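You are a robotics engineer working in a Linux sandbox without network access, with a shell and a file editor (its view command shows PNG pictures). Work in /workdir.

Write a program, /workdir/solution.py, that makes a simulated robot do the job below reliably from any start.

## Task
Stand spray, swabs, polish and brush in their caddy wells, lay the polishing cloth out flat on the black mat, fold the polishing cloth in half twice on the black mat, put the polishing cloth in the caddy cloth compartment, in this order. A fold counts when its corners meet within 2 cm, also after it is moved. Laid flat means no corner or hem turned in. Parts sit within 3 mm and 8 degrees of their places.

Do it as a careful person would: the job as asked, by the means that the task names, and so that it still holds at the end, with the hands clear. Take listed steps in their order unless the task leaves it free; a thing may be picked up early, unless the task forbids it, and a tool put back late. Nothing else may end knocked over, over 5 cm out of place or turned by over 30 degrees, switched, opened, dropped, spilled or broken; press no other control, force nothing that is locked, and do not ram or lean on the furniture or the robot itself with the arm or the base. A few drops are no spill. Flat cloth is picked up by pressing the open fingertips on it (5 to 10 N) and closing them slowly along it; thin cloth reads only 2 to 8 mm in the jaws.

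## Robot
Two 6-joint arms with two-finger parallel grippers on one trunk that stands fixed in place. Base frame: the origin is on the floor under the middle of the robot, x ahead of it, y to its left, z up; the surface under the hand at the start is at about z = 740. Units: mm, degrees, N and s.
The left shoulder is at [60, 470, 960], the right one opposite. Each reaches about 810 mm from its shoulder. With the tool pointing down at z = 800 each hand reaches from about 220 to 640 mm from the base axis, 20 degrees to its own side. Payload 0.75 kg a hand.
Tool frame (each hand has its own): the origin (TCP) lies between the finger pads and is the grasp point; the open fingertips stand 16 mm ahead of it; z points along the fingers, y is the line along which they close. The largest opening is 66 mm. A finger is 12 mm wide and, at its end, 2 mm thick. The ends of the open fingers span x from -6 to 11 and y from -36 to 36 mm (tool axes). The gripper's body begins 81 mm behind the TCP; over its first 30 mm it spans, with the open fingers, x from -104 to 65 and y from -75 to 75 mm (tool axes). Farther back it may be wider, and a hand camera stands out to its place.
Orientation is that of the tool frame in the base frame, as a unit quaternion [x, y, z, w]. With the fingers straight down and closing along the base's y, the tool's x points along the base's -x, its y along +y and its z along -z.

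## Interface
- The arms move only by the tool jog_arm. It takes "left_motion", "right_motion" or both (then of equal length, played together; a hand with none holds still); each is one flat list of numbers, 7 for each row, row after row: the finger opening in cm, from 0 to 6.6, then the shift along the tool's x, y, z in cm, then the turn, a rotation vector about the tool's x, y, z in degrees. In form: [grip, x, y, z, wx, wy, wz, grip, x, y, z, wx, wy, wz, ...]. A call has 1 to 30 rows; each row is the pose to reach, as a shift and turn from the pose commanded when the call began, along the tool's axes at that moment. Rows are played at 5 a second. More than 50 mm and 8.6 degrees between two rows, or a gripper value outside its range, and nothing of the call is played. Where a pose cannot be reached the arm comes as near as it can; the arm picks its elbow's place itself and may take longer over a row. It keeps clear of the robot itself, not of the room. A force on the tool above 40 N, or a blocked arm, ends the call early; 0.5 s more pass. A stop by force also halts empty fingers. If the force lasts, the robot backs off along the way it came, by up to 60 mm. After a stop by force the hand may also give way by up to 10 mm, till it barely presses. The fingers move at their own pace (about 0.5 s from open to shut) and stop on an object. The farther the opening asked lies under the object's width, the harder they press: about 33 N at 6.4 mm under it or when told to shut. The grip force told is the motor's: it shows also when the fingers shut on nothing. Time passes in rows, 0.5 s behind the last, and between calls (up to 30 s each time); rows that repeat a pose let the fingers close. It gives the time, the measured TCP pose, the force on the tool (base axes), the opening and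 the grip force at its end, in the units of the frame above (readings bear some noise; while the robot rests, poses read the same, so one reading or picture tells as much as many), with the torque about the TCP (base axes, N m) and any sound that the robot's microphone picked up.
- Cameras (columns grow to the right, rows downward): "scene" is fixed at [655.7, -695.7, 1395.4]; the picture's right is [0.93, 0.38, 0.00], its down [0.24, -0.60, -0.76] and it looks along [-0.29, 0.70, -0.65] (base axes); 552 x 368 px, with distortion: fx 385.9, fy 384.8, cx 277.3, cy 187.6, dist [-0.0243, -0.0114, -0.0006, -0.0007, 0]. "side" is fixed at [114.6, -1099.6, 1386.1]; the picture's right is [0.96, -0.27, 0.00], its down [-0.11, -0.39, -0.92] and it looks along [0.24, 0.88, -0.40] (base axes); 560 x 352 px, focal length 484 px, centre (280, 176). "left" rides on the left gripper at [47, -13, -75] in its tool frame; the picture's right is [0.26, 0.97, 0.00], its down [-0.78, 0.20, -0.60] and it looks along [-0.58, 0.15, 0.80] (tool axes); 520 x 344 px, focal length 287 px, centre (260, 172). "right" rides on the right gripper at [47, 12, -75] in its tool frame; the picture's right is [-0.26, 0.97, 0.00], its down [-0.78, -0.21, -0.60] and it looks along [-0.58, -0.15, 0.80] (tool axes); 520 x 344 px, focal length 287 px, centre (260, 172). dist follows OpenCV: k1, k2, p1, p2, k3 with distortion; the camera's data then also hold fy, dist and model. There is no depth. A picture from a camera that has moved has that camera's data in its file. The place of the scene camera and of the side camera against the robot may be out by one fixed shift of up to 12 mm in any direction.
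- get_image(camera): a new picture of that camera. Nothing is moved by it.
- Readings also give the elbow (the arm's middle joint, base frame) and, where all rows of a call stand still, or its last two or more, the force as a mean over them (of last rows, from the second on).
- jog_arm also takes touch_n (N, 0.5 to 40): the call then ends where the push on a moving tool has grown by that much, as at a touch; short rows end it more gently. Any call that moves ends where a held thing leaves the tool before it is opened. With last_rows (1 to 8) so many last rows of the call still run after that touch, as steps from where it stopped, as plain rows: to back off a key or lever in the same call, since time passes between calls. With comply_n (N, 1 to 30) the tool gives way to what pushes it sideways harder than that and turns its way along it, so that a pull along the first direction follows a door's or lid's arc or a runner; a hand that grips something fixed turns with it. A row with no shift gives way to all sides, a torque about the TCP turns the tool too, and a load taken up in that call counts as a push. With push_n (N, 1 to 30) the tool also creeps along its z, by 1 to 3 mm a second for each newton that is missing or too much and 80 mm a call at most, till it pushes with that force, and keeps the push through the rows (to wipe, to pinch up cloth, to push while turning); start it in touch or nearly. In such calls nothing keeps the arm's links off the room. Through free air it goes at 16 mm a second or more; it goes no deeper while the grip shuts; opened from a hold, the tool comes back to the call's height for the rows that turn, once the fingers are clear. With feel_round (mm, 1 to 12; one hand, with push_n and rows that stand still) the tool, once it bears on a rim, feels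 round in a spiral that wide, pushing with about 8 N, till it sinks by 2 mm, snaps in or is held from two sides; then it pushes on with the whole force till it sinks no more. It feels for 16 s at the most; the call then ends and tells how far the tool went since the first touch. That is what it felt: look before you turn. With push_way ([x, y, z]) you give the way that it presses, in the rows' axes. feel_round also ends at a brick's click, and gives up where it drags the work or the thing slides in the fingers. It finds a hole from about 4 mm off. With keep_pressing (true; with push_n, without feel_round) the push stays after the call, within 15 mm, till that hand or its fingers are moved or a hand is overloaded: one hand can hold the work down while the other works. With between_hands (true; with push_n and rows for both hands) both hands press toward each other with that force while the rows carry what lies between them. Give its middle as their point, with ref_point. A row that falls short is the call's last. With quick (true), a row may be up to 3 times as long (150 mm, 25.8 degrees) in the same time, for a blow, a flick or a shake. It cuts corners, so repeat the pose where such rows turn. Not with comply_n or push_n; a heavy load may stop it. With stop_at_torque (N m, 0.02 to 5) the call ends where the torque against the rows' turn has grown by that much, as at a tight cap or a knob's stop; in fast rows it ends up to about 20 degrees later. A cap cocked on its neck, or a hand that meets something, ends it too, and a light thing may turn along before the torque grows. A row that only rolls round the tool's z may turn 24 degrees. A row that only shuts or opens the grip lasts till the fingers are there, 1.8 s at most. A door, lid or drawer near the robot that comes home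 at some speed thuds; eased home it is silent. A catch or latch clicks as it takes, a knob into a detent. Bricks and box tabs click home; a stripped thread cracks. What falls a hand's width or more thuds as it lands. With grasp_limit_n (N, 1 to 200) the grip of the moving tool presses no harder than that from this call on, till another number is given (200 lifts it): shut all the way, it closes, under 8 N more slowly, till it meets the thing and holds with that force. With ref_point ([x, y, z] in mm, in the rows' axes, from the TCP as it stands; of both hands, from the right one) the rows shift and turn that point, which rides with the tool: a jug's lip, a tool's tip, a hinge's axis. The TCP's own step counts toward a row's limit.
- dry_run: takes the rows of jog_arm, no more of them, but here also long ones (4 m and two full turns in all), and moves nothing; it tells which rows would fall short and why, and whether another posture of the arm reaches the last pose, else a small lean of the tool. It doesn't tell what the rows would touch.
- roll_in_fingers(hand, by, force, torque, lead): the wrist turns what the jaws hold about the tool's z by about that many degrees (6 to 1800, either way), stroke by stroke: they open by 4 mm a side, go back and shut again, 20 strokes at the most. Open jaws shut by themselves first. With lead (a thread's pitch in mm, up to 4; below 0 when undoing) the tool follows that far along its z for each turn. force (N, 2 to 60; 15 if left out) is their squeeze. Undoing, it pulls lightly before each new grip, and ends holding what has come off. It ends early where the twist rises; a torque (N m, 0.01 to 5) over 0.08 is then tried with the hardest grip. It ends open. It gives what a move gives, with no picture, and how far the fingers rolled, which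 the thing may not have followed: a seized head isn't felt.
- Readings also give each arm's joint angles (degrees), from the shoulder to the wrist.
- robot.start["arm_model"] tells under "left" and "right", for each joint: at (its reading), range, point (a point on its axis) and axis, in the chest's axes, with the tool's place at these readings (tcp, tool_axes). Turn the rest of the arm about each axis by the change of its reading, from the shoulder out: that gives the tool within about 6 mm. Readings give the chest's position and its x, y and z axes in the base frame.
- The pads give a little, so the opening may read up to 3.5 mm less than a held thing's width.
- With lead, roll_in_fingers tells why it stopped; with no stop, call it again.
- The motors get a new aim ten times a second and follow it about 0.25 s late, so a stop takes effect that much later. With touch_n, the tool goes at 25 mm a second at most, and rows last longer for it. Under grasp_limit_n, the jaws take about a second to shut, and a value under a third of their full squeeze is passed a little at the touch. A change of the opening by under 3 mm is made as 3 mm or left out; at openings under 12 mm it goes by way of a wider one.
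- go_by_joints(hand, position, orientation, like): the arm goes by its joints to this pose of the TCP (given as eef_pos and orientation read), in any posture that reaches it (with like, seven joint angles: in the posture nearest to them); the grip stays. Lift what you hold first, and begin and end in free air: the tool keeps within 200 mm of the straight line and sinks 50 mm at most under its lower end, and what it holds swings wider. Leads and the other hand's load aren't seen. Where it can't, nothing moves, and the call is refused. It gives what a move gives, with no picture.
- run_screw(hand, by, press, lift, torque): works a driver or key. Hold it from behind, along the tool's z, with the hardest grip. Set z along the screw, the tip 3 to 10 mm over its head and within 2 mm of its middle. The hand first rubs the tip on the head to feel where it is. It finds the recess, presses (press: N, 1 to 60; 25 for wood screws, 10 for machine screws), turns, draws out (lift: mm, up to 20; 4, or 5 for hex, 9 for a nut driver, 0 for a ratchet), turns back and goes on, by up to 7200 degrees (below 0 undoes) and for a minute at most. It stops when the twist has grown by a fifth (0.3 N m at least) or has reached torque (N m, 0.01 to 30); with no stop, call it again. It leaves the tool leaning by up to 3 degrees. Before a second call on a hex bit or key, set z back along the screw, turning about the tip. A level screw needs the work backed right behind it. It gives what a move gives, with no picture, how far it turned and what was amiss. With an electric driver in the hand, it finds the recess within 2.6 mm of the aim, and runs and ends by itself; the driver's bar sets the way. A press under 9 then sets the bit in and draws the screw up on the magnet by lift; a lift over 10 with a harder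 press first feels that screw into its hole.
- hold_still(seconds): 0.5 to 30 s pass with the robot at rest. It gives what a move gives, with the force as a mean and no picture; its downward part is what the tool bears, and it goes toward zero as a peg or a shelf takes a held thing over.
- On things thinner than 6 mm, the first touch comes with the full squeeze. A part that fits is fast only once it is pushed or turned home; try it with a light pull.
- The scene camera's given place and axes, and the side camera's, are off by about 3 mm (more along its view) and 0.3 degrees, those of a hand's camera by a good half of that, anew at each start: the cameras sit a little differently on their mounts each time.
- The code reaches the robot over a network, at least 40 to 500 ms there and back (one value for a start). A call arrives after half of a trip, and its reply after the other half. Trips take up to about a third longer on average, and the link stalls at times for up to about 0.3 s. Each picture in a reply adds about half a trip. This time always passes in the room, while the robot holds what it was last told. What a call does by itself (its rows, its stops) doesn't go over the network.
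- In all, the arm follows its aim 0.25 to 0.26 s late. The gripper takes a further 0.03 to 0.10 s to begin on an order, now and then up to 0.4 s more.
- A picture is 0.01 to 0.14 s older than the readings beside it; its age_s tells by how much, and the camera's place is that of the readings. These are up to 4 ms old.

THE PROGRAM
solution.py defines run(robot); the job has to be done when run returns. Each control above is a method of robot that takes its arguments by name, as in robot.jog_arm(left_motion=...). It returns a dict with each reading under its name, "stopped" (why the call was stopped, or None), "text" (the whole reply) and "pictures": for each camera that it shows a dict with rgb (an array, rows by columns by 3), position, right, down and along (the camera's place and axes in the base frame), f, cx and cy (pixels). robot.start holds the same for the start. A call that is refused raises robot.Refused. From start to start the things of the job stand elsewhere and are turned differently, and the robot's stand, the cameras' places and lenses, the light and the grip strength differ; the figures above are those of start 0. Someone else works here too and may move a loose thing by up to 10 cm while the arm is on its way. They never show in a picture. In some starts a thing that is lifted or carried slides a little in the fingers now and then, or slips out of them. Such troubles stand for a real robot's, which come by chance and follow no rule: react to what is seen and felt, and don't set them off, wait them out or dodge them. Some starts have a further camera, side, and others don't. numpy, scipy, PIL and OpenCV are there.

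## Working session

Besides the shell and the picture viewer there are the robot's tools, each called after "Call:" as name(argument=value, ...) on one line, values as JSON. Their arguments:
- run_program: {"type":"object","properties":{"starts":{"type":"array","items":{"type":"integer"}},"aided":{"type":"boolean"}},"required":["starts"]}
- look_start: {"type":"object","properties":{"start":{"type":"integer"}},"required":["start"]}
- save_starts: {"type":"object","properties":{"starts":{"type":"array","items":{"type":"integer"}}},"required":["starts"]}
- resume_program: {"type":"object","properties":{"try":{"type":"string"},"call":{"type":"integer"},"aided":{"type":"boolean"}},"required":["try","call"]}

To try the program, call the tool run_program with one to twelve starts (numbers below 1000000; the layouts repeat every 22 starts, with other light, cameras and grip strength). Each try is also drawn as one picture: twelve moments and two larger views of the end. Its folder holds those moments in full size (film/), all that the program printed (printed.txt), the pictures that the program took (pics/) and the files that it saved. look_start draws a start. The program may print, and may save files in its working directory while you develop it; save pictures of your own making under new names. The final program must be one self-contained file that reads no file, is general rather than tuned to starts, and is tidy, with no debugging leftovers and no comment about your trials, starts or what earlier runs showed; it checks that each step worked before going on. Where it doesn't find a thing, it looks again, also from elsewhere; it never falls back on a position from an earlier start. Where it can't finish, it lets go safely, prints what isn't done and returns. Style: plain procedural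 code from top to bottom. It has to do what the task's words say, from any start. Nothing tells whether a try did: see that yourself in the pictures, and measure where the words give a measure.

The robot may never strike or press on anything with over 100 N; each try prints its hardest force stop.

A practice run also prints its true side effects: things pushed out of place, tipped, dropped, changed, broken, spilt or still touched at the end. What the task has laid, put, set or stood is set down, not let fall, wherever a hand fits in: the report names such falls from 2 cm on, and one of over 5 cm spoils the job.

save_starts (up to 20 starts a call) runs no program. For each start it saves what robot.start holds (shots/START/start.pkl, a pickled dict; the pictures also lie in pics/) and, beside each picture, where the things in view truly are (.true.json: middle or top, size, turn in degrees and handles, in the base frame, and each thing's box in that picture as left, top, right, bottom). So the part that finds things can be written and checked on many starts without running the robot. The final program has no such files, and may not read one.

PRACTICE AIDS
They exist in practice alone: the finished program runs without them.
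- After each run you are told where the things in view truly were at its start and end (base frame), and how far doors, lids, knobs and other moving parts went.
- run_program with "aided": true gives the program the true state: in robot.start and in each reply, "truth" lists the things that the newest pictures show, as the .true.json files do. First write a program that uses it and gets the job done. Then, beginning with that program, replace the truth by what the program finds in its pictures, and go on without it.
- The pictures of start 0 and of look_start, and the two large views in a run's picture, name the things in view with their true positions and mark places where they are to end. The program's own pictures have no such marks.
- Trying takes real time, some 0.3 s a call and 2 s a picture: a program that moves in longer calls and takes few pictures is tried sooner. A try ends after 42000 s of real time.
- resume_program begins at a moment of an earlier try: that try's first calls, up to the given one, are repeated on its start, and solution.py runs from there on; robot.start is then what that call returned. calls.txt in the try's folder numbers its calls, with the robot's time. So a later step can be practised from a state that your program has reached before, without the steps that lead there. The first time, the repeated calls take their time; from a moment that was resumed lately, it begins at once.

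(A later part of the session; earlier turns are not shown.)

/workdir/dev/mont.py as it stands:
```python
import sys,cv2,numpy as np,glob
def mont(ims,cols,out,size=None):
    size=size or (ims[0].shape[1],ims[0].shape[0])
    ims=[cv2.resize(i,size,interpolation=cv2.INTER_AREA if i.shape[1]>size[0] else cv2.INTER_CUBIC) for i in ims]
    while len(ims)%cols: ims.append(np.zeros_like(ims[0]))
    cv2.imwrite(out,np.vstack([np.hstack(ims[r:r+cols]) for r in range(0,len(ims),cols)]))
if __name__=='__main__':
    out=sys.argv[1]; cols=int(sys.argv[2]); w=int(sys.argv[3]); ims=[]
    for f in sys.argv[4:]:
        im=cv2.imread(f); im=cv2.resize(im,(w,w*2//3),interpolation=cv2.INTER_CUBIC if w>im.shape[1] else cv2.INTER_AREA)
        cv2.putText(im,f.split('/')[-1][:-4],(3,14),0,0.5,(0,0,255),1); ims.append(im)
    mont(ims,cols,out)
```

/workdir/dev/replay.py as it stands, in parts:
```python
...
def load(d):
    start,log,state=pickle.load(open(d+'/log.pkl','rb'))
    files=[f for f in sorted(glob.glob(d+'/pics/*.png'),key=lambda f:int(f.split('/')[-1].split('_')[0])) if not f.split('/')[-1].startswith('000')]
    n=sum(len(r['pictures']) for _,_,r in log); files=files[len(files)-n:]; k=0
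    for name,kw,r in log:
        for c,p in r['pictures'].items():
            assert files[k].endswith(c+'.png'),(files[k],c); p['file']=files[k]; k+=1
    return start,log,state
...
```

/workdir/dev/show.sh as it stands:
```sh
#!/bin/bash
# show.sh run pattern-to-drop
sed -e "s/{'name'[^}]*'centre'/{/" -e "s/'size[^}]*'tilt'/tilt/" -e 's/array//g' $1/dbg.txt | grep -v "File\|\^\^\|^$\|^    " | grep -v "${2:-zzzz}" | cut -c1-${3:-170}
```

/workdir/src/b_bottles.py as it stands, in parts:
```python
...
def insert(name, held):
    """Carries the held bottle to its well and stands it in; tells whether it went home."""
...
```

```bash
cd /workdir && for s in 0 22 2 24; do echo "=== $s"; dev/show.sh runs/012_start$s 'cal \|SEEN' 210; done
```

```text
=== 0
[0 t0] variant {'press': -3, 'slide': 0, 'fold': (22, 0.0), 'f2': (65, 5, 0.0, 50)}
[17 t29] CLOTH ([[564, 45, 741], [556, -48, 741], [621, -171, 745], [433, -35, 741]], 0.31, 789.0)
[27 t44] corner 3 [433. -35.] [432.6 -33.6] 100.22 -54.72 2.28 [5.  5.  3.2]
[27 t44] corner 2 [ 621. -171.] [ 630.9 -173.4] 61.07 171.85 6.84 [9.5 9.3 8.4]
[27 t44] grips (([448.7, -56.5]), np.float64(-0.9348101088676007), np.float64(0.3490658503988659)) 0.17 (([ 603.2, -169.5]), np.float64(1.028928163573116), np.float64(0.2792526803190927)) -2.21
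[34 t55] pressed {'left': (([ 2.1, -3.6,  1.9]), [-9.5, 13.7, 11.2]), 'right': (([3.2, 1.2, 2. ]), [-12.9, -4.9, 11.6])}
[36 t65] pinched {'left': 1.7, 'right': 1.7}
[38 t65] gap [55, 55, 76, 104, 125]
[42 t74] CLOTH ([[550, 57, 771], [606, -122, 753], [590, -156, 1024], [570, 90, 990]], 0.12, 1039.0)
[42 t74] [(([ 576.7,   81.3, 1031.2]), 1.7), (([ 582.2, -149.7, 1034.2]), 1.7)]
[44 t78] CLOTH ([[549, 66, 741], [597, -127, 742], [464, -158, 881], [440, 97, 871]], 0.41, 898.0)
[47 t83] CLOTH ([[526, 81, 741], [555, -142, 742], [296, -161, 757], [281, 113, 743]], 0.83, 770.0)
[50 t86] down {'left': ([ 0.9, -0.7,  6. ]), 'right': ([0.9, 0.1, 4.4])}
[54 t94] CLOTH ([[525, 83, 741], [547, -144, 742], [279, -162, 761], [278, 117, 751]], 0.86, 765.0)
[70 t120] pressed {'left': (([ 1. , -2.3,  0.8]), [-12.9, 10.9, 13.1]), 'right': (([3.5, 2.7, 1.9]), [5.1, 3.6, 12.4])}
[72 t126] pinched {'left': 1.9, 'right': 2.1}
[73 t126] CLOTH ([[527, 81, 741], [536, -122, 742], [278, -163, 753], [283, 122, 745]], 0.79, 769.0)
[75 t131] CLOTH ([[361, 79, 776], [317, -115, 762], [280, -165, 747], [281, 124, 745]], 0.33, 785.0)
[80 t137] down {'left': ([ -5. , -12.2,  11.8]), 'right': ([-2.2, 10.5,  9. ])}
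[81 t137]    REPLY stopped in row 2 (left hand): the force on the tool passed its limit at 64 N (the readings are from after the stop); the commanded pose is now the measured one ['stops so far: 1, the hardest 
[82 t138]    REPLY None ['stops so far: 1, the hardest at 64 N']
[83 t140]    REPLY None ['stops so far: 1, the hardest at 64 N']
[84 t143] CLOTH ([[364, 49, 764], [334, -183, 743], [298, -201, 746], [270, 86, 745]], 0.35, 779.0)
[85 t143]    REPLY None ['stops so far: 1, the hardest at 64 N']
[86 t146] CLOTH ([[364, 49, 764], [334, -183, 743], [298, -201, 746], [270, 86, 745]], 0.35, 779.0)
[87 t146]    REPLY None ['stops so far: 1, the hardest at 64 N']
[88 t150]    REPLY None ['stops so far: 1, the hardest at 64 N']
[89 t153]    REPLY None ['stops so far: 1, the hardest at 64 N']
[90 t154]    REPLY None ['stops so far: 1, the hardest at 64 N']
[91 t155]    REPLY None ['stops so far: 1, the hardest at 64 N']
[92 t156]    REPLY None ['stops so far: 1, the hardest at 64 N']
[93 t157]    REPLY None ['stops so far: 1, the hardest at 64 N']
[94 t158]    REPLY None ['stops so far: 1, the hardest at 64 N']
[94 t159] pressed {'right': (([1.5, 0.7, 1.8]), [-5.1, -4.5, 24.3])}
[95 t159]    REPLY None ['stops so far: 1, the hardest at 64 N']
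[96 t167]    REPLY None ['stops so far: 1, the hardest at 64 N']
[96 t169] pinched {'right': 0.0}
[97 t169] CLOTH ([[363, 51, 764], [351, -184, 743], [322, -204, 744], [268, 83, 745]], 0.35, 779.0)
[98 t169]    REPLY None ['stops so far: 1, the hardest at 64 N']
[99 t174] CLOTH ([[363, 51, 764], [351, -184, 743], [322, -204, 744], [268, 83, 745]], 0.35, 779.0)
[100 t174]    REPLY None ['stops so far: 1, the hardest at 64 N']
[101 t175]    REPLY None ['stops so far: 1, the hardest at 64 N']
[102 t177]    REPLY None ['stops so far: 1, the hardest at 64 N']
[103 t178]    REPLY None ['stops so far: 1, the hardest at 64 N']
[104 t180]    REPLY None ['stops so far: 1, the hardest at 64 N']
[105 t183] CLOTH ([[358, 50, 766], [351, -184, 743], [322, -204, 744], [266, 82, 745]], 0.35, 779.0)
[106 t183]    REPLY None ['stops so far: 1, the hardest at 64 N']
[107 t186] CLOTH ([[358, 50, 766], [351, -184, 743], [322, -204, 744], [266, 82, 745]], 0.35, 779.0)
[108 t186]    REPLY None ['stops so far: 1, the hardest at 64 N']
real 466
=== 22
[0 t0] variant {'press': 5, 'slide': 0, 'fold': (22, 0.0), 'f2': (65, 5, 0.0, 50)}
[17 t25] CLOTH ([[564, 45, 741], [556, -48, 741], [621, -171, 745], [433, -35, 741]], 0.31, 789.0)
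[27 t36] corner 3 [433. -35.] [431.7 -35. ] 99.57 -54.03 1.24 [5.2 2.7]
[27 t36] corner 2 [ 621. -171.] [ 620.1 -176.9] 54.09 161.63 0.00 [42.4 34.7 22.6]
[27 t36] grips (([448.2, -57.7]), np.float64(-0.9365134089816751), np.float64(0.4188790204786391)) 0.16 (([ 593.5, -168. ]), np.float64(0.8640913356788693), np.float64(0.20943951023931956)) -2.04
[35 t46] pressed {'left': (([ 0.2, -4.7, -1.2]), [-11.1, 12.7, 8.7]), 'right': (([3.9, 2.8, 1.2]), [-12.0, -6.3, 11.2])}
[37 t66] pinched {'left': 1.9, 'right': 2.1}
[39 t66] gap [46, 54, 74, 103, 124]
[43 t73] CLOTH ([[563, 71, 777], [616, -137, 776], [582, -148, 1010], [584, 82, 990]], 0.13, 1041.0)
[43 t73] [(([ 579.6,   77. , 1033.4]), 1.9), (([ 579.9, -150.7, 1039. ]), 2.1)]
[45 t76] CLOTH ([[551, 84, 741], [584, -147, 742], [452, -154, 871], [450, 94, 868]], 0.44, 904.0)
[48 t80] CLOTH ([[548, 123, 741], [543, -161, 742], [283, -157, 743], [284, 105, 741]], 0.83, 770.0)
[51 t83] down {'left': ([ 1.9, -2.2,  0.6]), 'right': ([2.2, 2.2, 2.6])}
[55 t90] CLOTH ([[542, 123, 741], [537, -162, 742], [257, -164, 741], [276, 116, 747]], 0.88, 767.0)
[91 t135] pressed {'left': (([ 2.7, -4.5, -1.3]), [1.8, -1.2, 4.5]), 'right': (([2.8, 1.6, 0.1]), [-10.3, -5.7, 13.8])}
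[93 t141] pinched {'left': 0.0, 'right': 2.1}
[94 t141] CLOTH ([[547, 113, 741], [536, -158, 741], [258, -170, 741], [281, 118, 745]], 0.89, 767.0)
[96 t145] CLOTH ([[507, -22, 741], [301, -141, 753], [255, -170, 741], [282, 118, 746]], 0.55, 777.0)
[101 t149] down {'left': ([-1.8,  1.5,  5.9]), 'right': ([0. , 0.9, 5.4])}
[105 t161] CLOTH ([[495, -31, 741], [294, -158, 748], [249, -171, 741], [279, 111, 746]], 0.53, 772.0)
[107 t163] CLOTH ([[495, -31, 741], [294, -158, 748], [249, -171, 741], [279, 111, 746]], 0.53, 772.0)
[115 t174] pressed {'right': (([ 0.7,  1.1, -0.3]), [-9.9, -9.0, 26.1])}
[117 t179] pinched {'right': 0.0}
[118 t179] CLOTH ([[495, -31, 741], [294, -158, 748], [249, -171, 741], [279, 111, 746]], 0.53, 772.0)
[120 t183] CLOTH ([[495, -31, 741], [294, -158, 748], [249, -171, 741], [279, 111, 746]], 0.53, 772.0)
[127 t192] CLOTH ([[495, -31, 741], [294, -158, 748], [249, -171, 741], [279, 111, 746]], 0.53, 772.0)
[129 t194] CLOTH ([[495, -31, 741], [294, -158, 748], [249, -171, 741], [279, 111, 746]], 0.53, 772.0)
real 489
=== 2
[0 t0] variant {'press': -3, 'slide': 14, 'fold': (22, 0.0), 'f2': (65, 22, -1.57, 36)}
[17 t26] CLOTH ([[552, -34, 741], [571, -123, 742], [655, -274, 741], [438, -162, 741]], 0.34, 784.0)
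[27 t39] corner 3 [ 438. -162.] [ 435.6 -165.3] 99.15 -29.23 2.44 [4.9 4.4 4.4]
[27 t39] corner 2 [ 655. -274.] [ 630.8 -255.8] 50.35 -148.77 4.15 [37.1 23.5 85.8]
[34 t48] pressed {'right': (([5.8, 6.3, 2. ]), [-3.0, -2.1, 16.0])}
[36 t57] pinched {'right': 2.6}
[41 t64] down {'right': ([1.1, 1.4, 4. ])}
[45 t71] CLOTH ([[556, -35, 741], [544, -120, 742], [389, -252, 741], [327, 32, 743]], 0.62, 788.0)
[55 t83] corner 3 [327.  32.] [325.1  32.3] 84.33 -47.87 3.29 [4.2]
[55 t83] corner 2 [ 389. -252.] [ 387.1 -256.8] 87.73 65.74 2.42 [7.  2.9 3.4]
[55 t83] grips (([343.8,  11.5]), np.float64(-0.8418838528986556), np.float64(0.0)) 0.05 (([ 398.6, -231.2]), np.float64(0.9632205264966591), np.float64(0.0)) -0.36
[62 t93] pressed {'left': (([ 1.4, -2.7,  2.3]), [-4.6, 10.1, 14.7]), 'right': (([3.4, 2.2, 1.1]), [-6.9, -6.4, 21.7])}
[64 t102]    REPLY stopped in row 4 (left hand): the held thing left the tool; the commanded pose is now the measured one ['stopped in row 4 (left hand): the held thing left the tool; the commanded pose is now 
[64 t104] pinched {'left': 0.0, 'right': 2.6}
[66 t104] gap [83, 79, 86, 104, 118]
[70 t110] CLOTH ([[499, -76, 741], [650, -217, 780], [586, -198, 1020], [588, -169, 773]], 0.17, 1037.0)
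[70 t110] [(([ 592.9,   35.5, 1034.2]), 0.0), (([ 596.6, -190.2, 1042.7]), 2.6)]
[72 t114] CLOTH ([[503, -75, 741], [659, -219, 745], [458, -202, 882], [589, -190, 743]], 0.3, 889.0)
[75 t118] CLOTH ([[496, -55, 741], [565, -250, 751], [290, -204, 760], [526, -194, 741]], 0.37, 777.0)
[78 t121] down {'left': ([ 0.2, -0.5,  3.5]), 'right': ([0.6, 2. , 4. ])}
[82 t128] CLOTH ([[495, -54, 741], [559, -252, 752], [284, -211, 747], [523, -195, 741]], 0.37, 775.0)
real 361
=== 24
[0 t0] variant {'press': 5, 'slide': 14, 'fold': (22, 0.0), 'f2': (65, 22, -1.57, 36)}
[17 t28] CLOTH ([[552, -34, 741], [571, -123, 742], [655, -274, 741], [438, -162, 741]], 0.34, 784.0)
[27 t42] corner 3 [ 438. -162.] [ 436.4 -161.8] 98.35 -30.63 2.20 [3.6 3.7 3.6]
[27 t42] corner 2 [ 655. -274.] [ 661.2 -275.4] 62.53 154.90 6.89 [12.4 11.9  8.4]
[34 t52] pressed {'right': (([ 0.8,  0.3, -1.3]), [-8.0, -6.1, 14.6])}
[36 t76] pinched {'right': 2.0}
[40 t83] down {'right': ([ 0.3,  1.4, -2. ])}
[44 t90] CLOTH ([[552, -33, 741], [556, -121, 742], [392, -259, 741], [325, 23, 745]], 0.6, 779.0)
[54 t104] corner 3 [325.  23.] [323.3  23.9] 93.01 -49.32 2.46 [ 3.1 10.3]
[54 t104] corner 2 [ 392. -259.] [ 390.3 -262.4] 89.00 66.51 2.40 [6.1 3.2 3.5]
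[54 t104] grips (([341.6,   2.6]), np.float64(-0.8540013166696847), np.float64(0.0)) 0.08 (([ 401.4, -236.7]), np.float64(1.1230215603231906), np.float64(0.0)) -0.38
[61 t114] pressed {'left': (([ 2.9, -4.5,  3.8]), [-6.3, 11.4, 15.9]), 'right': (([ 2.7,  2.9, -1.1]), [-6.8, -4.6, 19.0])}
[63 t122] pinched {'left': 1.7, 'right': 2.3}
[65 t122] gap [71, 68, 76, 95, 105]
[69 t128] CLOTH ([[600, 53, 777], [617, -193, 775], [588, -205, 1021], [594, 18, 996]], 0.17, 1037.0)
[69 t128] [(([ 592.5,   34.2, 1028.3]), 1.7), (([ 599.1, -187.8, 1037.3]), 2.3)]
[71 t133] CLOTH ([[571, 64, 741], [601, -187, 742], [460, -207, 882], [460, 22, 865]], 0.43, 896.0)
[74 t138] CLOTH ([[569, 72, 741], [575, -202, 742], [292, -210, 762], [287, 26, 741]], 0.81, 770.0)
[77 t142] down {'left': ([ 2.6, -3.9,  3.7]), 'right': ([-0.4,  1.6,  0.3])}
[81 t150] CLOTH ([[552, 74, 741], [572, -199, 742], [290, -230, 749], [265, 32, 742]], 0.88, 763.0)
[97 t173] pressed {'left': (([ 3.8, -4.9,  6.1]), [-11.3, 9.3, 13.3]), 'right': (([ 2.2,  2. , -1.5]), [-9.4, -6.4, 8.6])}
[99 t180] pinched {'left': 2.0, 'right': 2.0}
[100 t180] CLOTH ([[555, 68, 741], [566, -181, 746], [294, -236, 748], [270, 47, 746]], 0.89, 768.0)
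[102 t185] CLOTH ([[308, 11, 743], [333, -200, 760], [288, -235, 749], [263, 47, 747]], 0.38, 781.0)
[107 t190] down {'left': ([ 1.3, -0.1,  9.1]), 'right': ([-2.4, -0.7,  4.2])}
[111 t198] CLOTH ([[300, 29, 751], [327, -212, 746], [286, -239, 746], [255, 48, 747]], 0.4, 764.0)
[113 t201] CLOTH ([[300, 29, 751], [327, -212, 746], [286, -239, 746], [255, 48, 747]], 0.4, 764.0)
[120 t212] pressed {'right': (([ 0.3,  1. , -0.3]), [-8.1, -4.7, 22.2])}
[121 t212]    REPLY stopped in row 7 (right hand): the held thing left the tool; the commanded pose is now the measured one ['stopped in row 7 (right hand): the held thing left the tool; the commanded pose is n
[122 t218] pinched {'right': 2.0}
[123 t218] CLOTH ([[310, 22, 750], [339, -223, 759], [290, -249, 745], [264, 46, 747]], 0.39, 777.0)
[125 t222] CLOTH ([[305, 25, 744], [318, 5, 781], [363, -110, 752], [264, 46, 746]], 0.21, 785.0)
[132 t232] CLOTH ([[305, 25, 743], [312, 39, 765], [358, -107, 754], [264, 46, 745]], 0.21, 792.0)
[134 t234] CLOTH ([[305, 25, 743], [312, 39, 765], [358, -107, 754], [264, 46, 745]], 0.21, 792.0)
real 648
```

View /workdir/runs/012_start24/film.png

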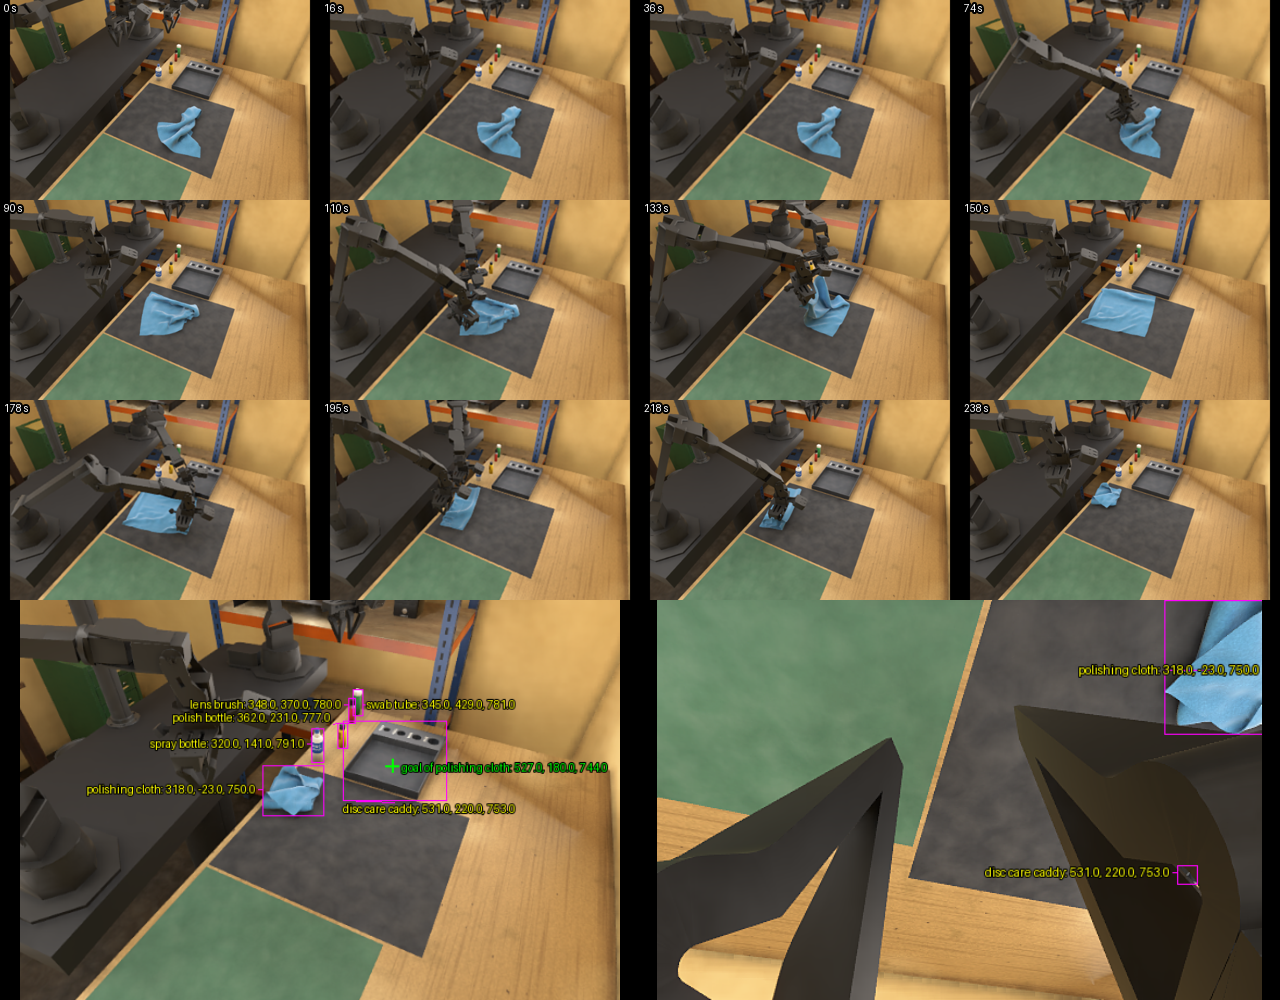

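```bash
cd /workdir && for s in 9 31 11 20; do echo "=== $s"; dev/show.sh runs/012_start$s 'cal \|SEEN\|stops so far' 200; done; ls runs/012_start24/pics | tr '\n' ' '; ls runs/012_start24
```

```text
=== 9
[0 t0] variant {'press': -3, 'slide': 0, 'fold': (20, 0.78), 'f2': (65, 5, 0.0, 50)}
[17 t30] CLOTH ([[578, -27, 741], [567, -126, 741], [633, -312, 741], [455, -129, 741]], 0.4, 783.0)
[27 t46] corner 3 [ 455. -129.] [ 448.3 -130.5] 83.23 -44.00 3.47 [3.3 6.  5.4]
[27 t46] corner 2 [ 633. -312.] [ 622.9 -314.7] 101.55 111.65 1.99 [10.4  8.8]
[34 t57] pressed {'right': (([1.4, 2. , 0.4]), [-8.6, -7.9, 16.2])}
[36 t67] pinched {'right': 2.3}
[41 t74] down {'right': ([0.3, 1.3, 3.8])}
[45 t82] CLOTH ([[573, -23, 741], [524, -102, 741], [415, -256, 741], [335, 24, 741]], 0.57, 784.0)
[55 t98] corner 3 [335.  24.] [329.2  22.7] 90.62 -50.66 2.09 [2.5 3.6]
[55 t98] corner 2 [ 415. -256.] [ 405.9 -262.3] 89.08 69.93 2.79 [6.6 2.9 3.3]
[55 t98] grips (([346.9,   1. ]), np.float64(-0.8472383297148727), np.float64(0.0)) 0.10 (([ 415.5, -236. ]), np.float64(1.1057054897575078), np.float64(0.0)) -0.44
[62 t109] pressed {'left': (([ 0.6, -3.2,  0.3]), [-6.4, 10.3, 13.3]), 'right': (([2.3, 1.4, 0.3]), [-6.7, -5.7, 23.3])}
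[64 t118]    REPLY stopped in row 4 (left hand): the held thing left the tool; the commanded pose is now the measured one ['stopped in row 4 (left hand): the held thing left the tool; the commanded po
[64 t120] pinched {'left': 0.0, 'right': 2.7}
[66 t120] gap [73, 70, 72, 89, 97]
[70 t127] CLOTH ([[519, -50, 741], [659, -188, 794], [565, -180, 1021], [621, -200, 781]], 0.15, 1038.0)
[70 t127] [(([ 568.3,   56.2, 1039. ]), 0.0), (([ 568.9, -168.5, 1038.9]), 2.7)]
[72 t132] CLOTH ([[516, -51, 741], [597, -211, 745], [441, -186, 888], [581, -194, 741]], 0.24, 898.0)
[75 t137] CLOTH ([[490, -55, 741], [548, -221, 743], [273, -190, 762], [541, -200, 741]], 0.34, 769.0)
[78 t141] down {'left': ([ 1.3, -1.5,  4.2]), 'right': ([0.4, 2. , 3.5])}
[82 t148] CLOTH ([[486, -56, 741], [540, -223, 743], [259, -179, 749], [533, -203, 741]], 0.35, 767.0)
real 430
=== 31
[0 t0] variant {'press': 5, 'slide': 0, 'fold': (20, 0.78), 'f2': (65, 5, 0.0, 50)}
[17 t28] CLOTH ([[578, -27, 741], [567, -126, 741], [633, -312, 741], [455, -129, 741]], 0.4, 783.0)
[27 t43] corner 3 [ 455. -129.] [ 450.9 -130.6] 89.58 -44.75 2.22 [5.3 7.6]
[27 t43] corner 2 [ 633. -312.] [ 625.3 -315.6] 94.96 113.40 3.05 [9.5 8.5]
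[34 t53] pressed {'right': (([ 2. ,  1.4, -1. ]), [-9.0, -7.4, 15.0])}
[36 t60] pinched {'right': 1.9}
[41 t67] down {'right': ([ 1.7,  2.2, -1.2])}
[45 t74] CLOTH ([[573, -24, 741], [525, -103, 741], [413, -255, 741], [329, 22, 742]], 0.58, 785.0)
[55 t89] corner 3 [329.  22.] [322.2  20.9] 84.94 -44.35 2.79 [3.3 3.6]
[55 t89] corner 2 [ 413. -255.] [ 405.4 -260.2] 89.84 68.89 2.24 [6.7 2.5 2.9]
[55 t89] grips (([342.2,   1.4]), np.float64(-0.8542521637893774), np.float64(0.0)) -0.01 (([ 415.5, -234. ]), np.float64(1.1096196246266266), np.float64(0.0)) -0.42
[62 t99] pressed {'left': (([ 0.9, -3.1,  2.9]), [-5.1, 8.9, 14.6]), 'right': (([ 3.6,  2.4, -1. ]), [-8.2, -7.3, 19.2])}
[63 t99]    REPLY stopped in row 7 (right hand): the held thing left the tool; the commanded pose is now the measured one ['stopped in row 7 (right hand): the held thing left the tool; the commanded p
[64 t105] pinched {'left': 2.4, 'right': 2.4}
[66 t105] gap [72, 69, 70, 85, 92]
[70 t112] CLOTH ([[562, 47, 770], [624, -168, 780], [564, -180, 1019], [562, 73, 1021]], 0.16, 1036.0)
[70 t112] [(([ 569.3,   56.9, 1037.3]), 2.4), (([ 571.2, -170.4, 1037.3]), 2.4)]
[72 t116] CLOTH ([[554, 61, 741], [573, -168, 746], [438, -183, 884], [440, 69, 906]], 0.46, 907.0)
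[75 t120] CLOTH ([[546, 99, 741], [558, -177, 746], [271, -189, 761], [272, 67, 769]], 0.84, 769.0)
[78 t125] down {'left': ([ 1.7, -3.6,  2.7]), 'right': ([ 1.8,  1.5, -0.5])}
[82 t137] CLOTH ([[538, 99, 741], [553, -177, 746], [264, -185, 744], [259, 74, 742]], 0.88, 761.0)
[119 t194] pressed {'left': (([  2.9, -11.9,  10.4]), [-9.0, 1.9, 21.7]), 'right': (([ 1.9,  0.7, -0.7]), [-13.2, -8.0, 13.3])}
[121 t200] pinched {'left': 0.0, 'right': 2.4}
[122 t200] CLOTH ([[528, 107, 741], [538, -172, 741], [278, -209, 746], [262, 76, 748]], 0.91, 761.0)
[124 t205] CLOTH ([[491, 7, 741], [296, -166, 755], [270, -210, 746], [263, 76, 749]], 0.54, 775.0)
[128 t210] down {'left': ([-0.3, -0.3,  5.1]), 'right': ([-1.2, -1.8,  4.6])}
[132 t222] CLOTH ([[486, 1, 741], [302, -178, 747], [271, -212, 745], [262, 78, 748]], 0.53, 767.0)
[134 t225] CLOTH ([[486, 1, 741], [302, -178, 747], [271, -212, 745], [262, 78, 748]], 0.53, 767.0)
[141 t236] pressed {'right': (([ 1.1,  1.8, -0.1]), [-4.3, -4.2, 24.8])}
[143 t241] pinched {'right': 1.7}
[144 t241] CLOTH ([[488, 3, 741], [313, -185, 749], [289, -225, 743], [259, 68, 748]], 0.53, 773.0)
[146 t246] CLOTH ([[492, 21, 741], [355, -2, 743], [416, -48, 767], [256, 60, 747]], 0.3, 788.0)
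[151 t254] CLOTH ([[490, 24, 741], [354, -1, 743], [374, -23, 775], [256, 59, 748]], 0.3, 782.0)
[153 t257] CLOTH ([[490, 24, 741], [354, -1, 743], [374, -23, 775], [256, 59, 748]], 0.3, 782.0)
real 631
=== 11
[0 t0] variant {'press': -3, 'slide': 14, 'fold': (20, 0.78), 'f2': (65, 22, -1.57, 36)}
[17 t24] CLOTH ([[526, -79, 741], [533, -176, 741], [573, -352, 741], [392, -190, 741]], 0.37, 784.0)
[27 t36] corner 3 [ 392. -190.] [ 391.8 -194.9] 98.80 -26.55 2.32 [4.6 3.7 3.4]
[27 t36] corner 2 [ 573. -352.] [ 574.7 -355.6] 88.62 118.01 2.21 [11.5 10.2  6.5]
[34 t45] pressed {'right': (([5.6, 3.7, 5.2]), [-8.6, -6.0, 24.8])}
[36 t53]    REPLY stopped in row 4 (right hand): the held thing left the tool; the commanded pose is now the measured one ['stopped in row 4 (right hand): the held thing left the tool; the commanded p
[36 t55] pinched {'right': 0.0}
[41 t61] down {'right': ([0.1, 1.4, 4.8])}
[45 t68] CLOTH ([[526, -79, 741], [533, -176, 741], [573, -352, 741], [392, -184, 743]], 0.38, 785.0)
[55 t80] corner 3 [ 392. -184.] [ 392.5 -189.9] 85.66 -23.16 1.82 [ 6.  12.1  7.6]
[55 t80] corner 2 [ 573. -352.] [ 573.2 -354.9] 89.81 117.06 1.69 [12.3 11.4]
Traceback (most recent call last):
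TypeError: 'NoneType' object is not subscriptable
real 133
=== 20
[0 t0] variant {'press': 5, 'slide': 14, 'fold': (20, 0.78), 'f2': (65, 22, -1.57, 36)}
[17 t25] CLOTH ([[504, -54, 741], [521, -135, 741], [581, -305, 741], [434, -156, 741]], 0.34, 781.0)
[27 t36] corner 3 [ 434. -156.] [ 420.5 -158.2] 82.52 -42.10 3.83 [ 5.1 64.1 46.5]
[27 t36] corner 2 [ 581. -305.] [ 574.1 -311.3] 103.34 125.32 1.32 [10.7  9.5  6.9]
[34 t45] pressed {'right': (([5.6, 4.6, 3.9]), [-2.2, -0.8, 20.3])}
[36 t51] pinched {'right': 1.8}
[41 t57] down {'right': ([1.8, 4.2, 5.6])}
[42 t57]    REPLY None ["right hand out of reach, approached as far as the arm can: row 1 (row 1: the arm can't take that pose from this posture; short by 0.0 mm and 3.0 degrees)"]
[45 t64] CLOTH ([[504, -46, 741], [520, -130, 741], [396, -248, 741], [334, -10, 741]], 0.43, 785.0)
[55 t76] corner 3 [334. -10.] [319.4   8.5] 94.16 -66.70 3.12 [4.3]
[55 t76] corner 2 [ 396. -248.] [ 392.7 -254. ] 90.58 67.39 2.51 [6.5 3.6 3.1]
[55 t76] grips (([352.2, -31.3]), np.float64(-0.868502613280173), np.float64(0.0)) 0.08 (([ 403.4, -228.1]), np.float64(0.6136122948827667), np.float64(0.0)) -0.39
[61 t84] pressed {'left': (([ 2.8, -4.3,  4.2]), [-8.2, 12.0, 12.2]), 'right': (([2. , 1.7, 2.9]), [-7.8, -6.7, 23.6])}
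[63 t99] pinched {'left': 3.3, 'right': 2.2}
[65 t99] gap [64, 71, 88, 102, 110]
[69 t105] CLOTH ([[604, 79, 821], [624, -77, 786], [581, -151, 1013], [589, 76, 984]], 0.13, 1036.0)
[69 t105] [(([ 585.4,   60.6, 1033.1]), 3.3), (([ 585.1, -155.9, 1034.4]), 2.2)]
[71 t108] CLOTH ([[502, 92, 741], [582, -59, 741], [453, -157, 877], [458, 81, 872]], 0.27, 907.0)
[74 t112] CLOTH ([[496, 90, 752], [553, -61, 742], [284, -163, 753], [289, 80, 741]], 0.66, 793.0)
[77 t115] down {'left': ([ 1.9, -1.9,  4.3]), 'right': ([1.8, 3. , 3.5])}
[81 t125] CLOTH ([[490, 92, 749], [546, -67, 742], [275, -170, 742], [277, 91, 741]], 0.75, 791.0)
real 435
000_left.json 000_left.png 000_right.json 000_right.png 000_scene.json 000_scene.png 000_side.json 000_side.png 002_scene.json 002_scene.png 004_left.json 004_left.png 007_left.json 007_left.png 009_left.json 009_left.png 013_right.json 013_right.png 015_right.json 015_right.png 018_right.json 018_right.png 020_scene.json 020_scene.png 022_left.json 022_left.png 024_left.json 024_left.png 028_right.json 028_right.png 030_right.json 030_right.png 053_scene.json 053_scene.png 055_left.json 055_left.png 057_left.json 057_left.png 061_right.json 061_right.png 063_right.json 063_right.png 077_left.json 077_left.png 078_right.json 078_right.png 083_scene.json 083_scene.png 085_scene.json 085_scene.png 088_scene.json 088_scene.png 096_scene.json 096_scene.png 098_left.json 098_left.png 100_left.json 100_left.png 104_right.json 104_right.png 106_right.json 106_right.png 118_scene.json 118_scene.png 120_scene.json 120_scene.png 130_scene.json 130_scene.png 132_right.json 132_right.png 143_scene.json 143_scene.png 145_scene.json 145_scene.png 152_scene.json 152_scene.png 154_right.json 154_right.png calls.txt
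dbg.txt
film
film.png
log.pkl
pics
printed.txt
solution.py
```

```bash
cd /workdir && P=runs/012_start24/pics; python3 dev/mont.py view/m.png 3 520 $P/077_left.png $P/078_right.png $P/088_scene.png $P/098_left.png $P/100_left.png $P/104_right.png $P/106_right.png $P/120_scene.png $P/132_right.png
```

```text
(no output)
```

View /workdir/view/m.png

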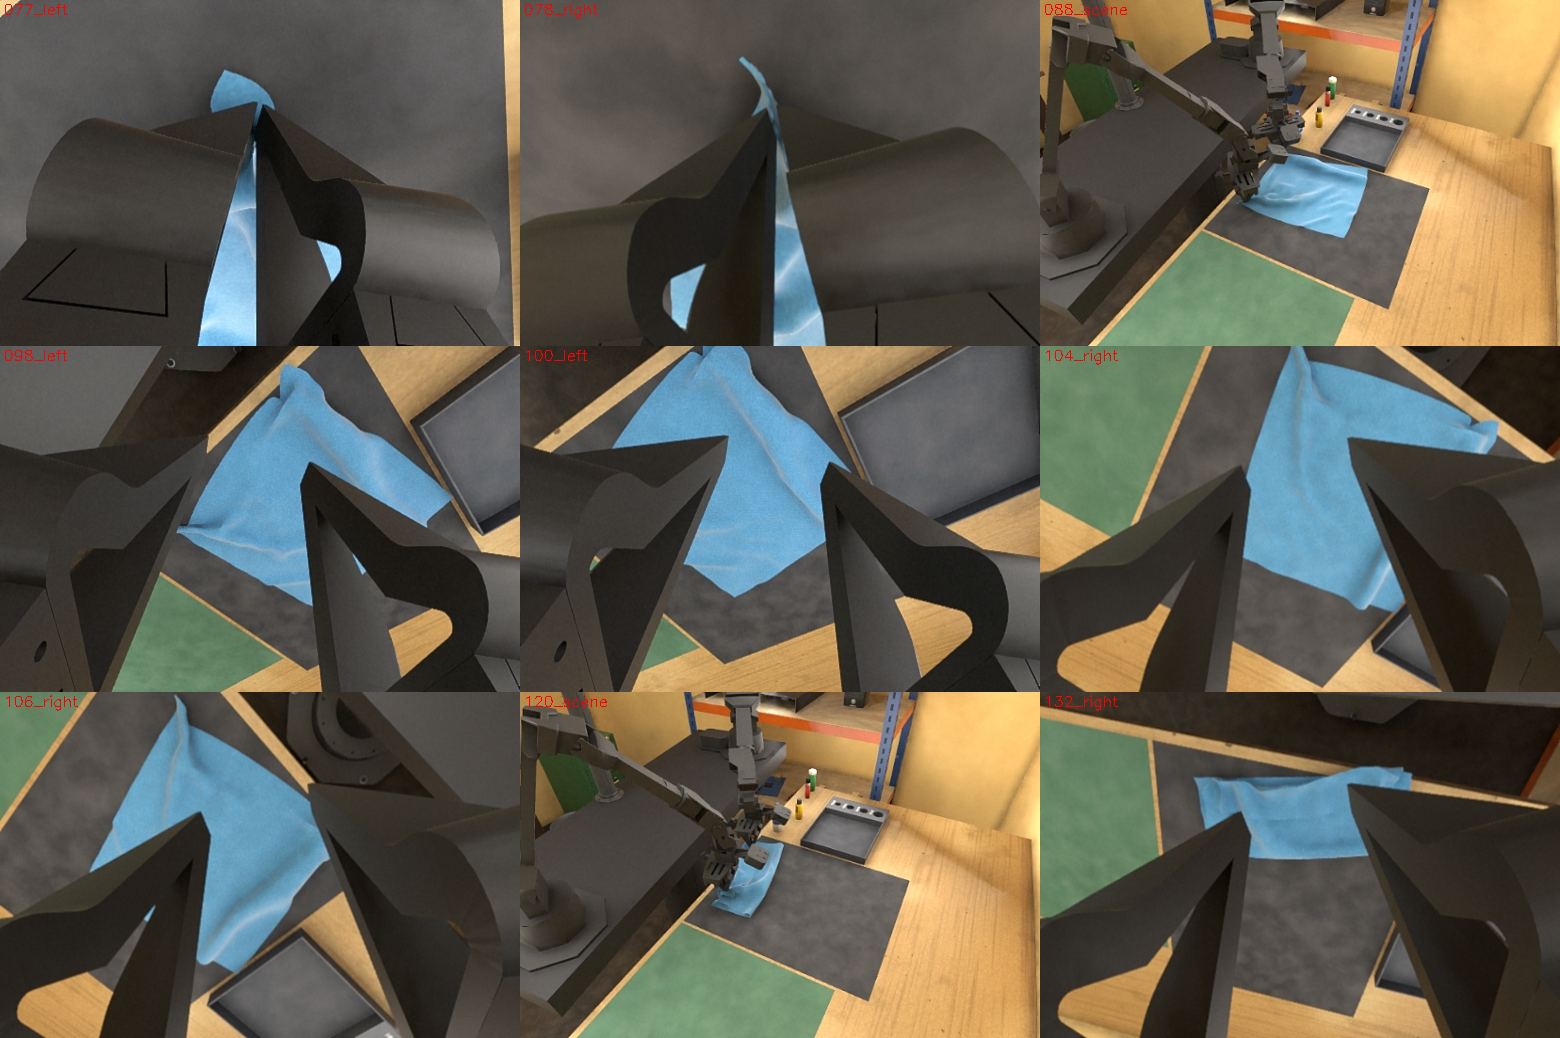

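```bash
cd /workdir && cat dev/replay.py && cat > dev/t_pinch.py <<'E'
import sys,pickle,glob,numpy as np
sys.path.insert(0,'dev')
G={}
exec(open('src/a_core.py').read(),G)
np.set_printoptions(precision=1,suppress=True,linewidth=200)
S=G['S']
for d in sorted(glob.glob(sys.argv[1])):
    start,log,st=pickle.load(open(d+'/log.pkl','rb')); S.x=st['x']
    for i,(n,kw,r) in enumerate(log):
        if n!='jog_arm': continue
        for h in ('left','right'):
            m=kw.get(h+'_motion')
            if m and m[0]>1 and m[-7]==0 and len(m)>=56:
                out=[]
                for j in (i-1,i,i+1):
                    S.reading=log[j][2]; p,a=G['pose'](h); w=S.reading[h+'_grip_width']
                    tip=p+16*a[:,2]
                    out.append(f"tip {tip} roll {np.degrees(a[2,1]):.1f} lean {np.degrees(a[2,0]):.0f} w {w} F {np.round(S.reading[h+'_wrist_force'][2])}")
                print(d[-7:],i,h[0],' | '.join(out[:2]),'|',w,'dt',round(r['time_s']-log[i-1][2]['time_s'],1))
E
python3 dev/t_pinch.py 'runs/012*'
```

```text
"""exec-able helpers: load a run's log and replay a program against it"""
import pickle,glob,cv2,numpy as np,sys
class EndOfLog(BaseException): pass
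def load(d):
    start,log,state=pickle.load(open(d+'/log.pkl','rb'))
    files=[f for f in sorted(glob.glob(d+'/pics/*.png'),key=lambda f:int(f.split('/')[-1].split('_')[0])) if not f.split('/')[-1].startswith('000')]
    n=sum(len(r['pictures']) for _,_,r in log); files=files[len(files)-n:]; k=0
    for name,kw,r in log:
        for c,p in r['pictures'].items():
            assert files[k].endswith(c+'.png'),(files[k],c); p['file']=files[k]; k+=1
    return start,log,state
def rgb(p):
    if 'rgb' not in p: p=dict(p,rgb=cv2.imread(p['file'])[...,::-1].copy())
    return p
class Replay:
    class Refused(Exception): pass
    def __init__(s,d,stop=None): s.start,s.log,s.state=load(d); s.i=0; s.stop=stop or len(s.log)
    def __getattr__(s,name):
        def call(**kw):
            if s.i>=s.stop: raise EndOfLog
            n,k,r=s.log[s.i]
            if n!=name or k.get('camera')!=kw.get('camera'): print('diverged at',s.i,n,name); raise EndOfLog
            s.i+=1; return dict(r,pictures={c:rgb(p) for c,p in r['pictures'].items()})
        return call
def views_of(d,G,names=None,final=True):
    """yields (call number, view, reading, truth) using the run's final calibration"""
    start,log,state=load(d); S=G['S']; G['begin'](G['SimpleNamespace'](start=start))
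    S.caddy_known=True
    for k in ('x','covariance','calibrated','balance'):
        if k in state: setattr(S,k,state[k])
    for i,(n,kw,r) in enumerate(log):
        if 'left_eef_pos' in r: S.reading=r
        for c,p in r['pictures'].items():
            if names is None or c in names: yield i+1,G['make_view'](c,rgb(p)),S.reading,{t['name']:t for t in r.get('truth',[])}
_start0 34 l tip [454.8 -64.6 744.1] roll 0.1 lean -21 w 35.9 F 11.0 | tip [454.7 -68.  744.4] roll 0.2 lean -21 w 1.9 F 10.0 | 1.7 dt 9.0
_start0 34 r tip [ 609.6 -162.9  743.6] roll -0.3 lean -17 w 36.3 F 12.0 | tip [ 610.8 -160.7  743.5] roll -0.6 lean -17 w 1.7 F 10.0 | 1.7 dt 9.0
_start0 70 l tip [509.7  59.  741.4] roll -0.6 lean -9 w 35.7 F 13.0 | tip [512.   55.  741.5] roll -1.2 lean -9 w 1.9 F 8.0 | 1.9 dt 4.6
_start0 70 r tip [ 531.4 -118.5  741.9] roll 0.6 lean -1 w 35.7 F 12.0 | tip [ 531.2 -115.1  742.2] roll 1.1 lean -1 w 2.1 F 9.0 | 2.1 dt 4.6
_start0 94 r tip [ 382.6 -186.4  741.8] roll -0.3 lean -1 w 50.2 F 24.0 | tip [ 383.7 -181.9  741.7] roll -1.1 lean -1 w 0.0 F 20.0 | 0.0 dt 7.8
start11 34 r tip [ 422.7 -203.3  745.2] roll 1.0 lean -1 w 36.5 F 25.0 | tip [ 427.  -200.7  745. ] roll 1.7 lean -1 w 4.0 F 21.0 | 0.0 dt 7.6
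_start2 34 r tip [ 466.2 -172.2  741.8] roll 1.6 lean -0 w 35.5 F 16.0 | tip [ 467.1 -173.3  741.4] roll 1.5 lean -0 w 3.3 F 15.0 | 2.6 dt 8.0
_start2 62 l tip [345.5   8.7 742.3] roll 0.0 lean -1 w 36.3 F 15.0 | tip [347.    4.5 742.1] roll -0.3 lean -1 w 1.9 F 13.0 | 0.0 dt 9.2
_start2 62 r tip [ 402.3 -228.9  741.1] roll -0.3 lean -1 w 35.5 F 22.0 | tip [ 405.8 -225.   741.1] roll -0.7 lean -1 w 3.0 F 18.0 | 2.6 dt 9.2
start20 34 r tip [ 446.4 -170.8  743.7] roll 1.3 lean -0 w 36.3 F 20.0 | tip [ 449.1 -168.3  743.8] roll 1.9 lean -0 w 3.7 F 18.0 | 1.8 dt 4.0
start20 61 l tip [355.3 -35.5 744.3] roll 0.1 lean -1 w 36.1 F 12.0 | tip [359.7 -38.  744.7] roll -0.4 lean -2 w 6.6 F 11.0 | 3.3 dt 14.2
start20 61 r tip [ 405.5 -225.7  742.7] roll 0.0 lean -1 w 35.4 F 24.0 | tip [ 408.  -218.4  743.1] roll 0.1 lean -2 w 2.4 F 20.0 | 2.2 dt 14.2
start22 35 l tip [452.7 -65.8 741.7] roll -0.1 lean -24 w 35.9 F 9.0 | tip [454.3 -67.  742.2] roll -0.0 lean -24 w 1.9 F 8.0 | 1.9 dt 18.0
start22 35 r tip [ 601.3 -160.1  742.1] roll -0.4 lean -13 w 36.1 F 11.0 | tip [ 603.5 -159.1  741.9] roll -0.4 lean -14 w 2.1 F 9.0 | 2.1 dt 18.0
start22 91 l tip [527.3  96.  738.9] roll -1.1 lean -5 w 36.3 F 4.0 | tip [528.3  96.  738.5] roll -0.8 lean -5 w 0.0 F 8.0 | 0.0 dt 4.7
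start22 91 r tip [ 519.5 -138.7  740.1] roll 0.3 lean -0 w 35.9 F 14.0 | tip [ 524.2 -139.2  740.2] roll 0.5 lean -1 w 2.1 F 11.0 | 2.1 dt 4.7
start22 115 r tip [ 331.2 -191.   739.7] roll 0.2 lean 0 w 50.4 F 26.0 | tip [ 322.2 -182.8  739.6] roll 0.3 lean 0 w 0.0 F 26.0 | 0.0 dt 4.3
start24 34 r tip [ 461.4 -175.2  738.8] roll 0.3 lean -0 w 36.3 F 15.0 | tip [ 463.8 -172.2  738.7] roll 0.9 lean -1 w 2.0 F 12.0 | 2.0 dt 22.0
start24 61 l tip [344.7  -2.  743.9] roll -0.1 lean -1 w 36.0 F 16.0 | tip [347.4  -4.9 744.2] roll -0.2 lean -2 w 2.0 F 14.0 | 1.7 dt 5.9
start24 61 r tip [ 404.3 -233.5  738.8] roll -0.1 lean -1 w 36.0 F 19.0 | tip [ 408.8 -230.2  739. ] roll -0.9 lean -1 w 2.3 F 14.0 | 2.3 dt 5.9
start24 97 l tip [544.5  45.1 748.7] roll -0.8 lean -24 w 36.3 F 13.0 | tip [550.1  45.9 748.4] roll -1.4 lean -25 w 2.3 F 9.0 | 2.0 dt 5.5
start24 97 r tip [ 551.6 -177.6  738.5] roll 0.3 lean -0 w 36.3 F 9.0 | tip [ 553.5 -175.7  738.6] roll 0.2 lean -1 w 2.0 F 5.0 | 2.0 dt 5.5
start24 120 r tip [ 369.  -195.5  739.7] roll 0.3 lean 0 w 36.3 F 22.0 | tip [ 375. -193.  740.] roll 0.8 lean -1 w 4.6 F 2.0 | 2.0 dt 3.8
start31 34 r tip [ 472.8 -150.2  739.8] roll 0.4 lean -0 w 36.2 F 15.0 | tip [ 477.  -146.5  739.7] roll 1.3 lean -0 w 1.9 F 11.0 | 1.9 dt 5.3
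start31 62 l tip [342.2  -2.8 742.9] roll -0.2 lean -1 w 36.0 F 15.0 | tip [347.7  -5.4 742.9] roll -0.4 lean -2 w 4.1 F 3.0 | 2.4 dt 4.8
start31 62 r tip [ 418.6 -232.1  739.6] roll -0.4 lean -1 w 36.2 F 19.0 | tip [ 423.1 -228.4  740.4] roll -0.8 lean -1 w 4.8 F 3.0 | 2.4 dt 4.8
start31 119 l tip [525.9  62.5 751.2] roll -0.1 lean -11 w 34.6 F 22.0 | tip [531.2  71.8 744. ] roll -0.0 lean -11 w 0.0 F 18.0 | 0.0 dt 5.1
start31 119 r tip [ 534.  -157.4  739.3] roll -0.2 lean -1 w 36.0 F 13.0 | tip [ 538.6 -158.4  739.3] roll -0.3 lean -1 w 2.4 F 11.0 | 2.4 dt 5.1
start31 141 r tip [ 350.5 -211.1  739.9] roll -0.4 lean -1 w 50.4 F 25.0 | tip [ 347.9 -204.8  739.9] roll -0.3 lean -1 w 1.7 F 22.0 | 1.7 dt 3.2
_start9 34 r tip [ 470.5 -148.6  740.4] roll 0.2 lean -0 w 36.3 F 16.0 | tip [ 473.3 -146.8  740.4] roll 1.0 lean -0 w 2.3 F 14.0 | 2.3 dt 8.5
_start9 62 l tip [347.8  -2.5 740.4] roll 0.0 lean -1 w 35.9 F 13.0 | tip [349.9  -5.6 740.6] roll 0.0 lean -1 w 2.0 F 12.0 | 0.0 dt 8.3
_start9 62 r tip [ 418.2 -234.6  740.2] roll -0.5 lean -1 w 36.3 F 23.0 | tip [ 420.1 -231.7  740.4] roll -0.6 lean -1 w 2.7 F 21.0 | 2.7 dt 8.3
```

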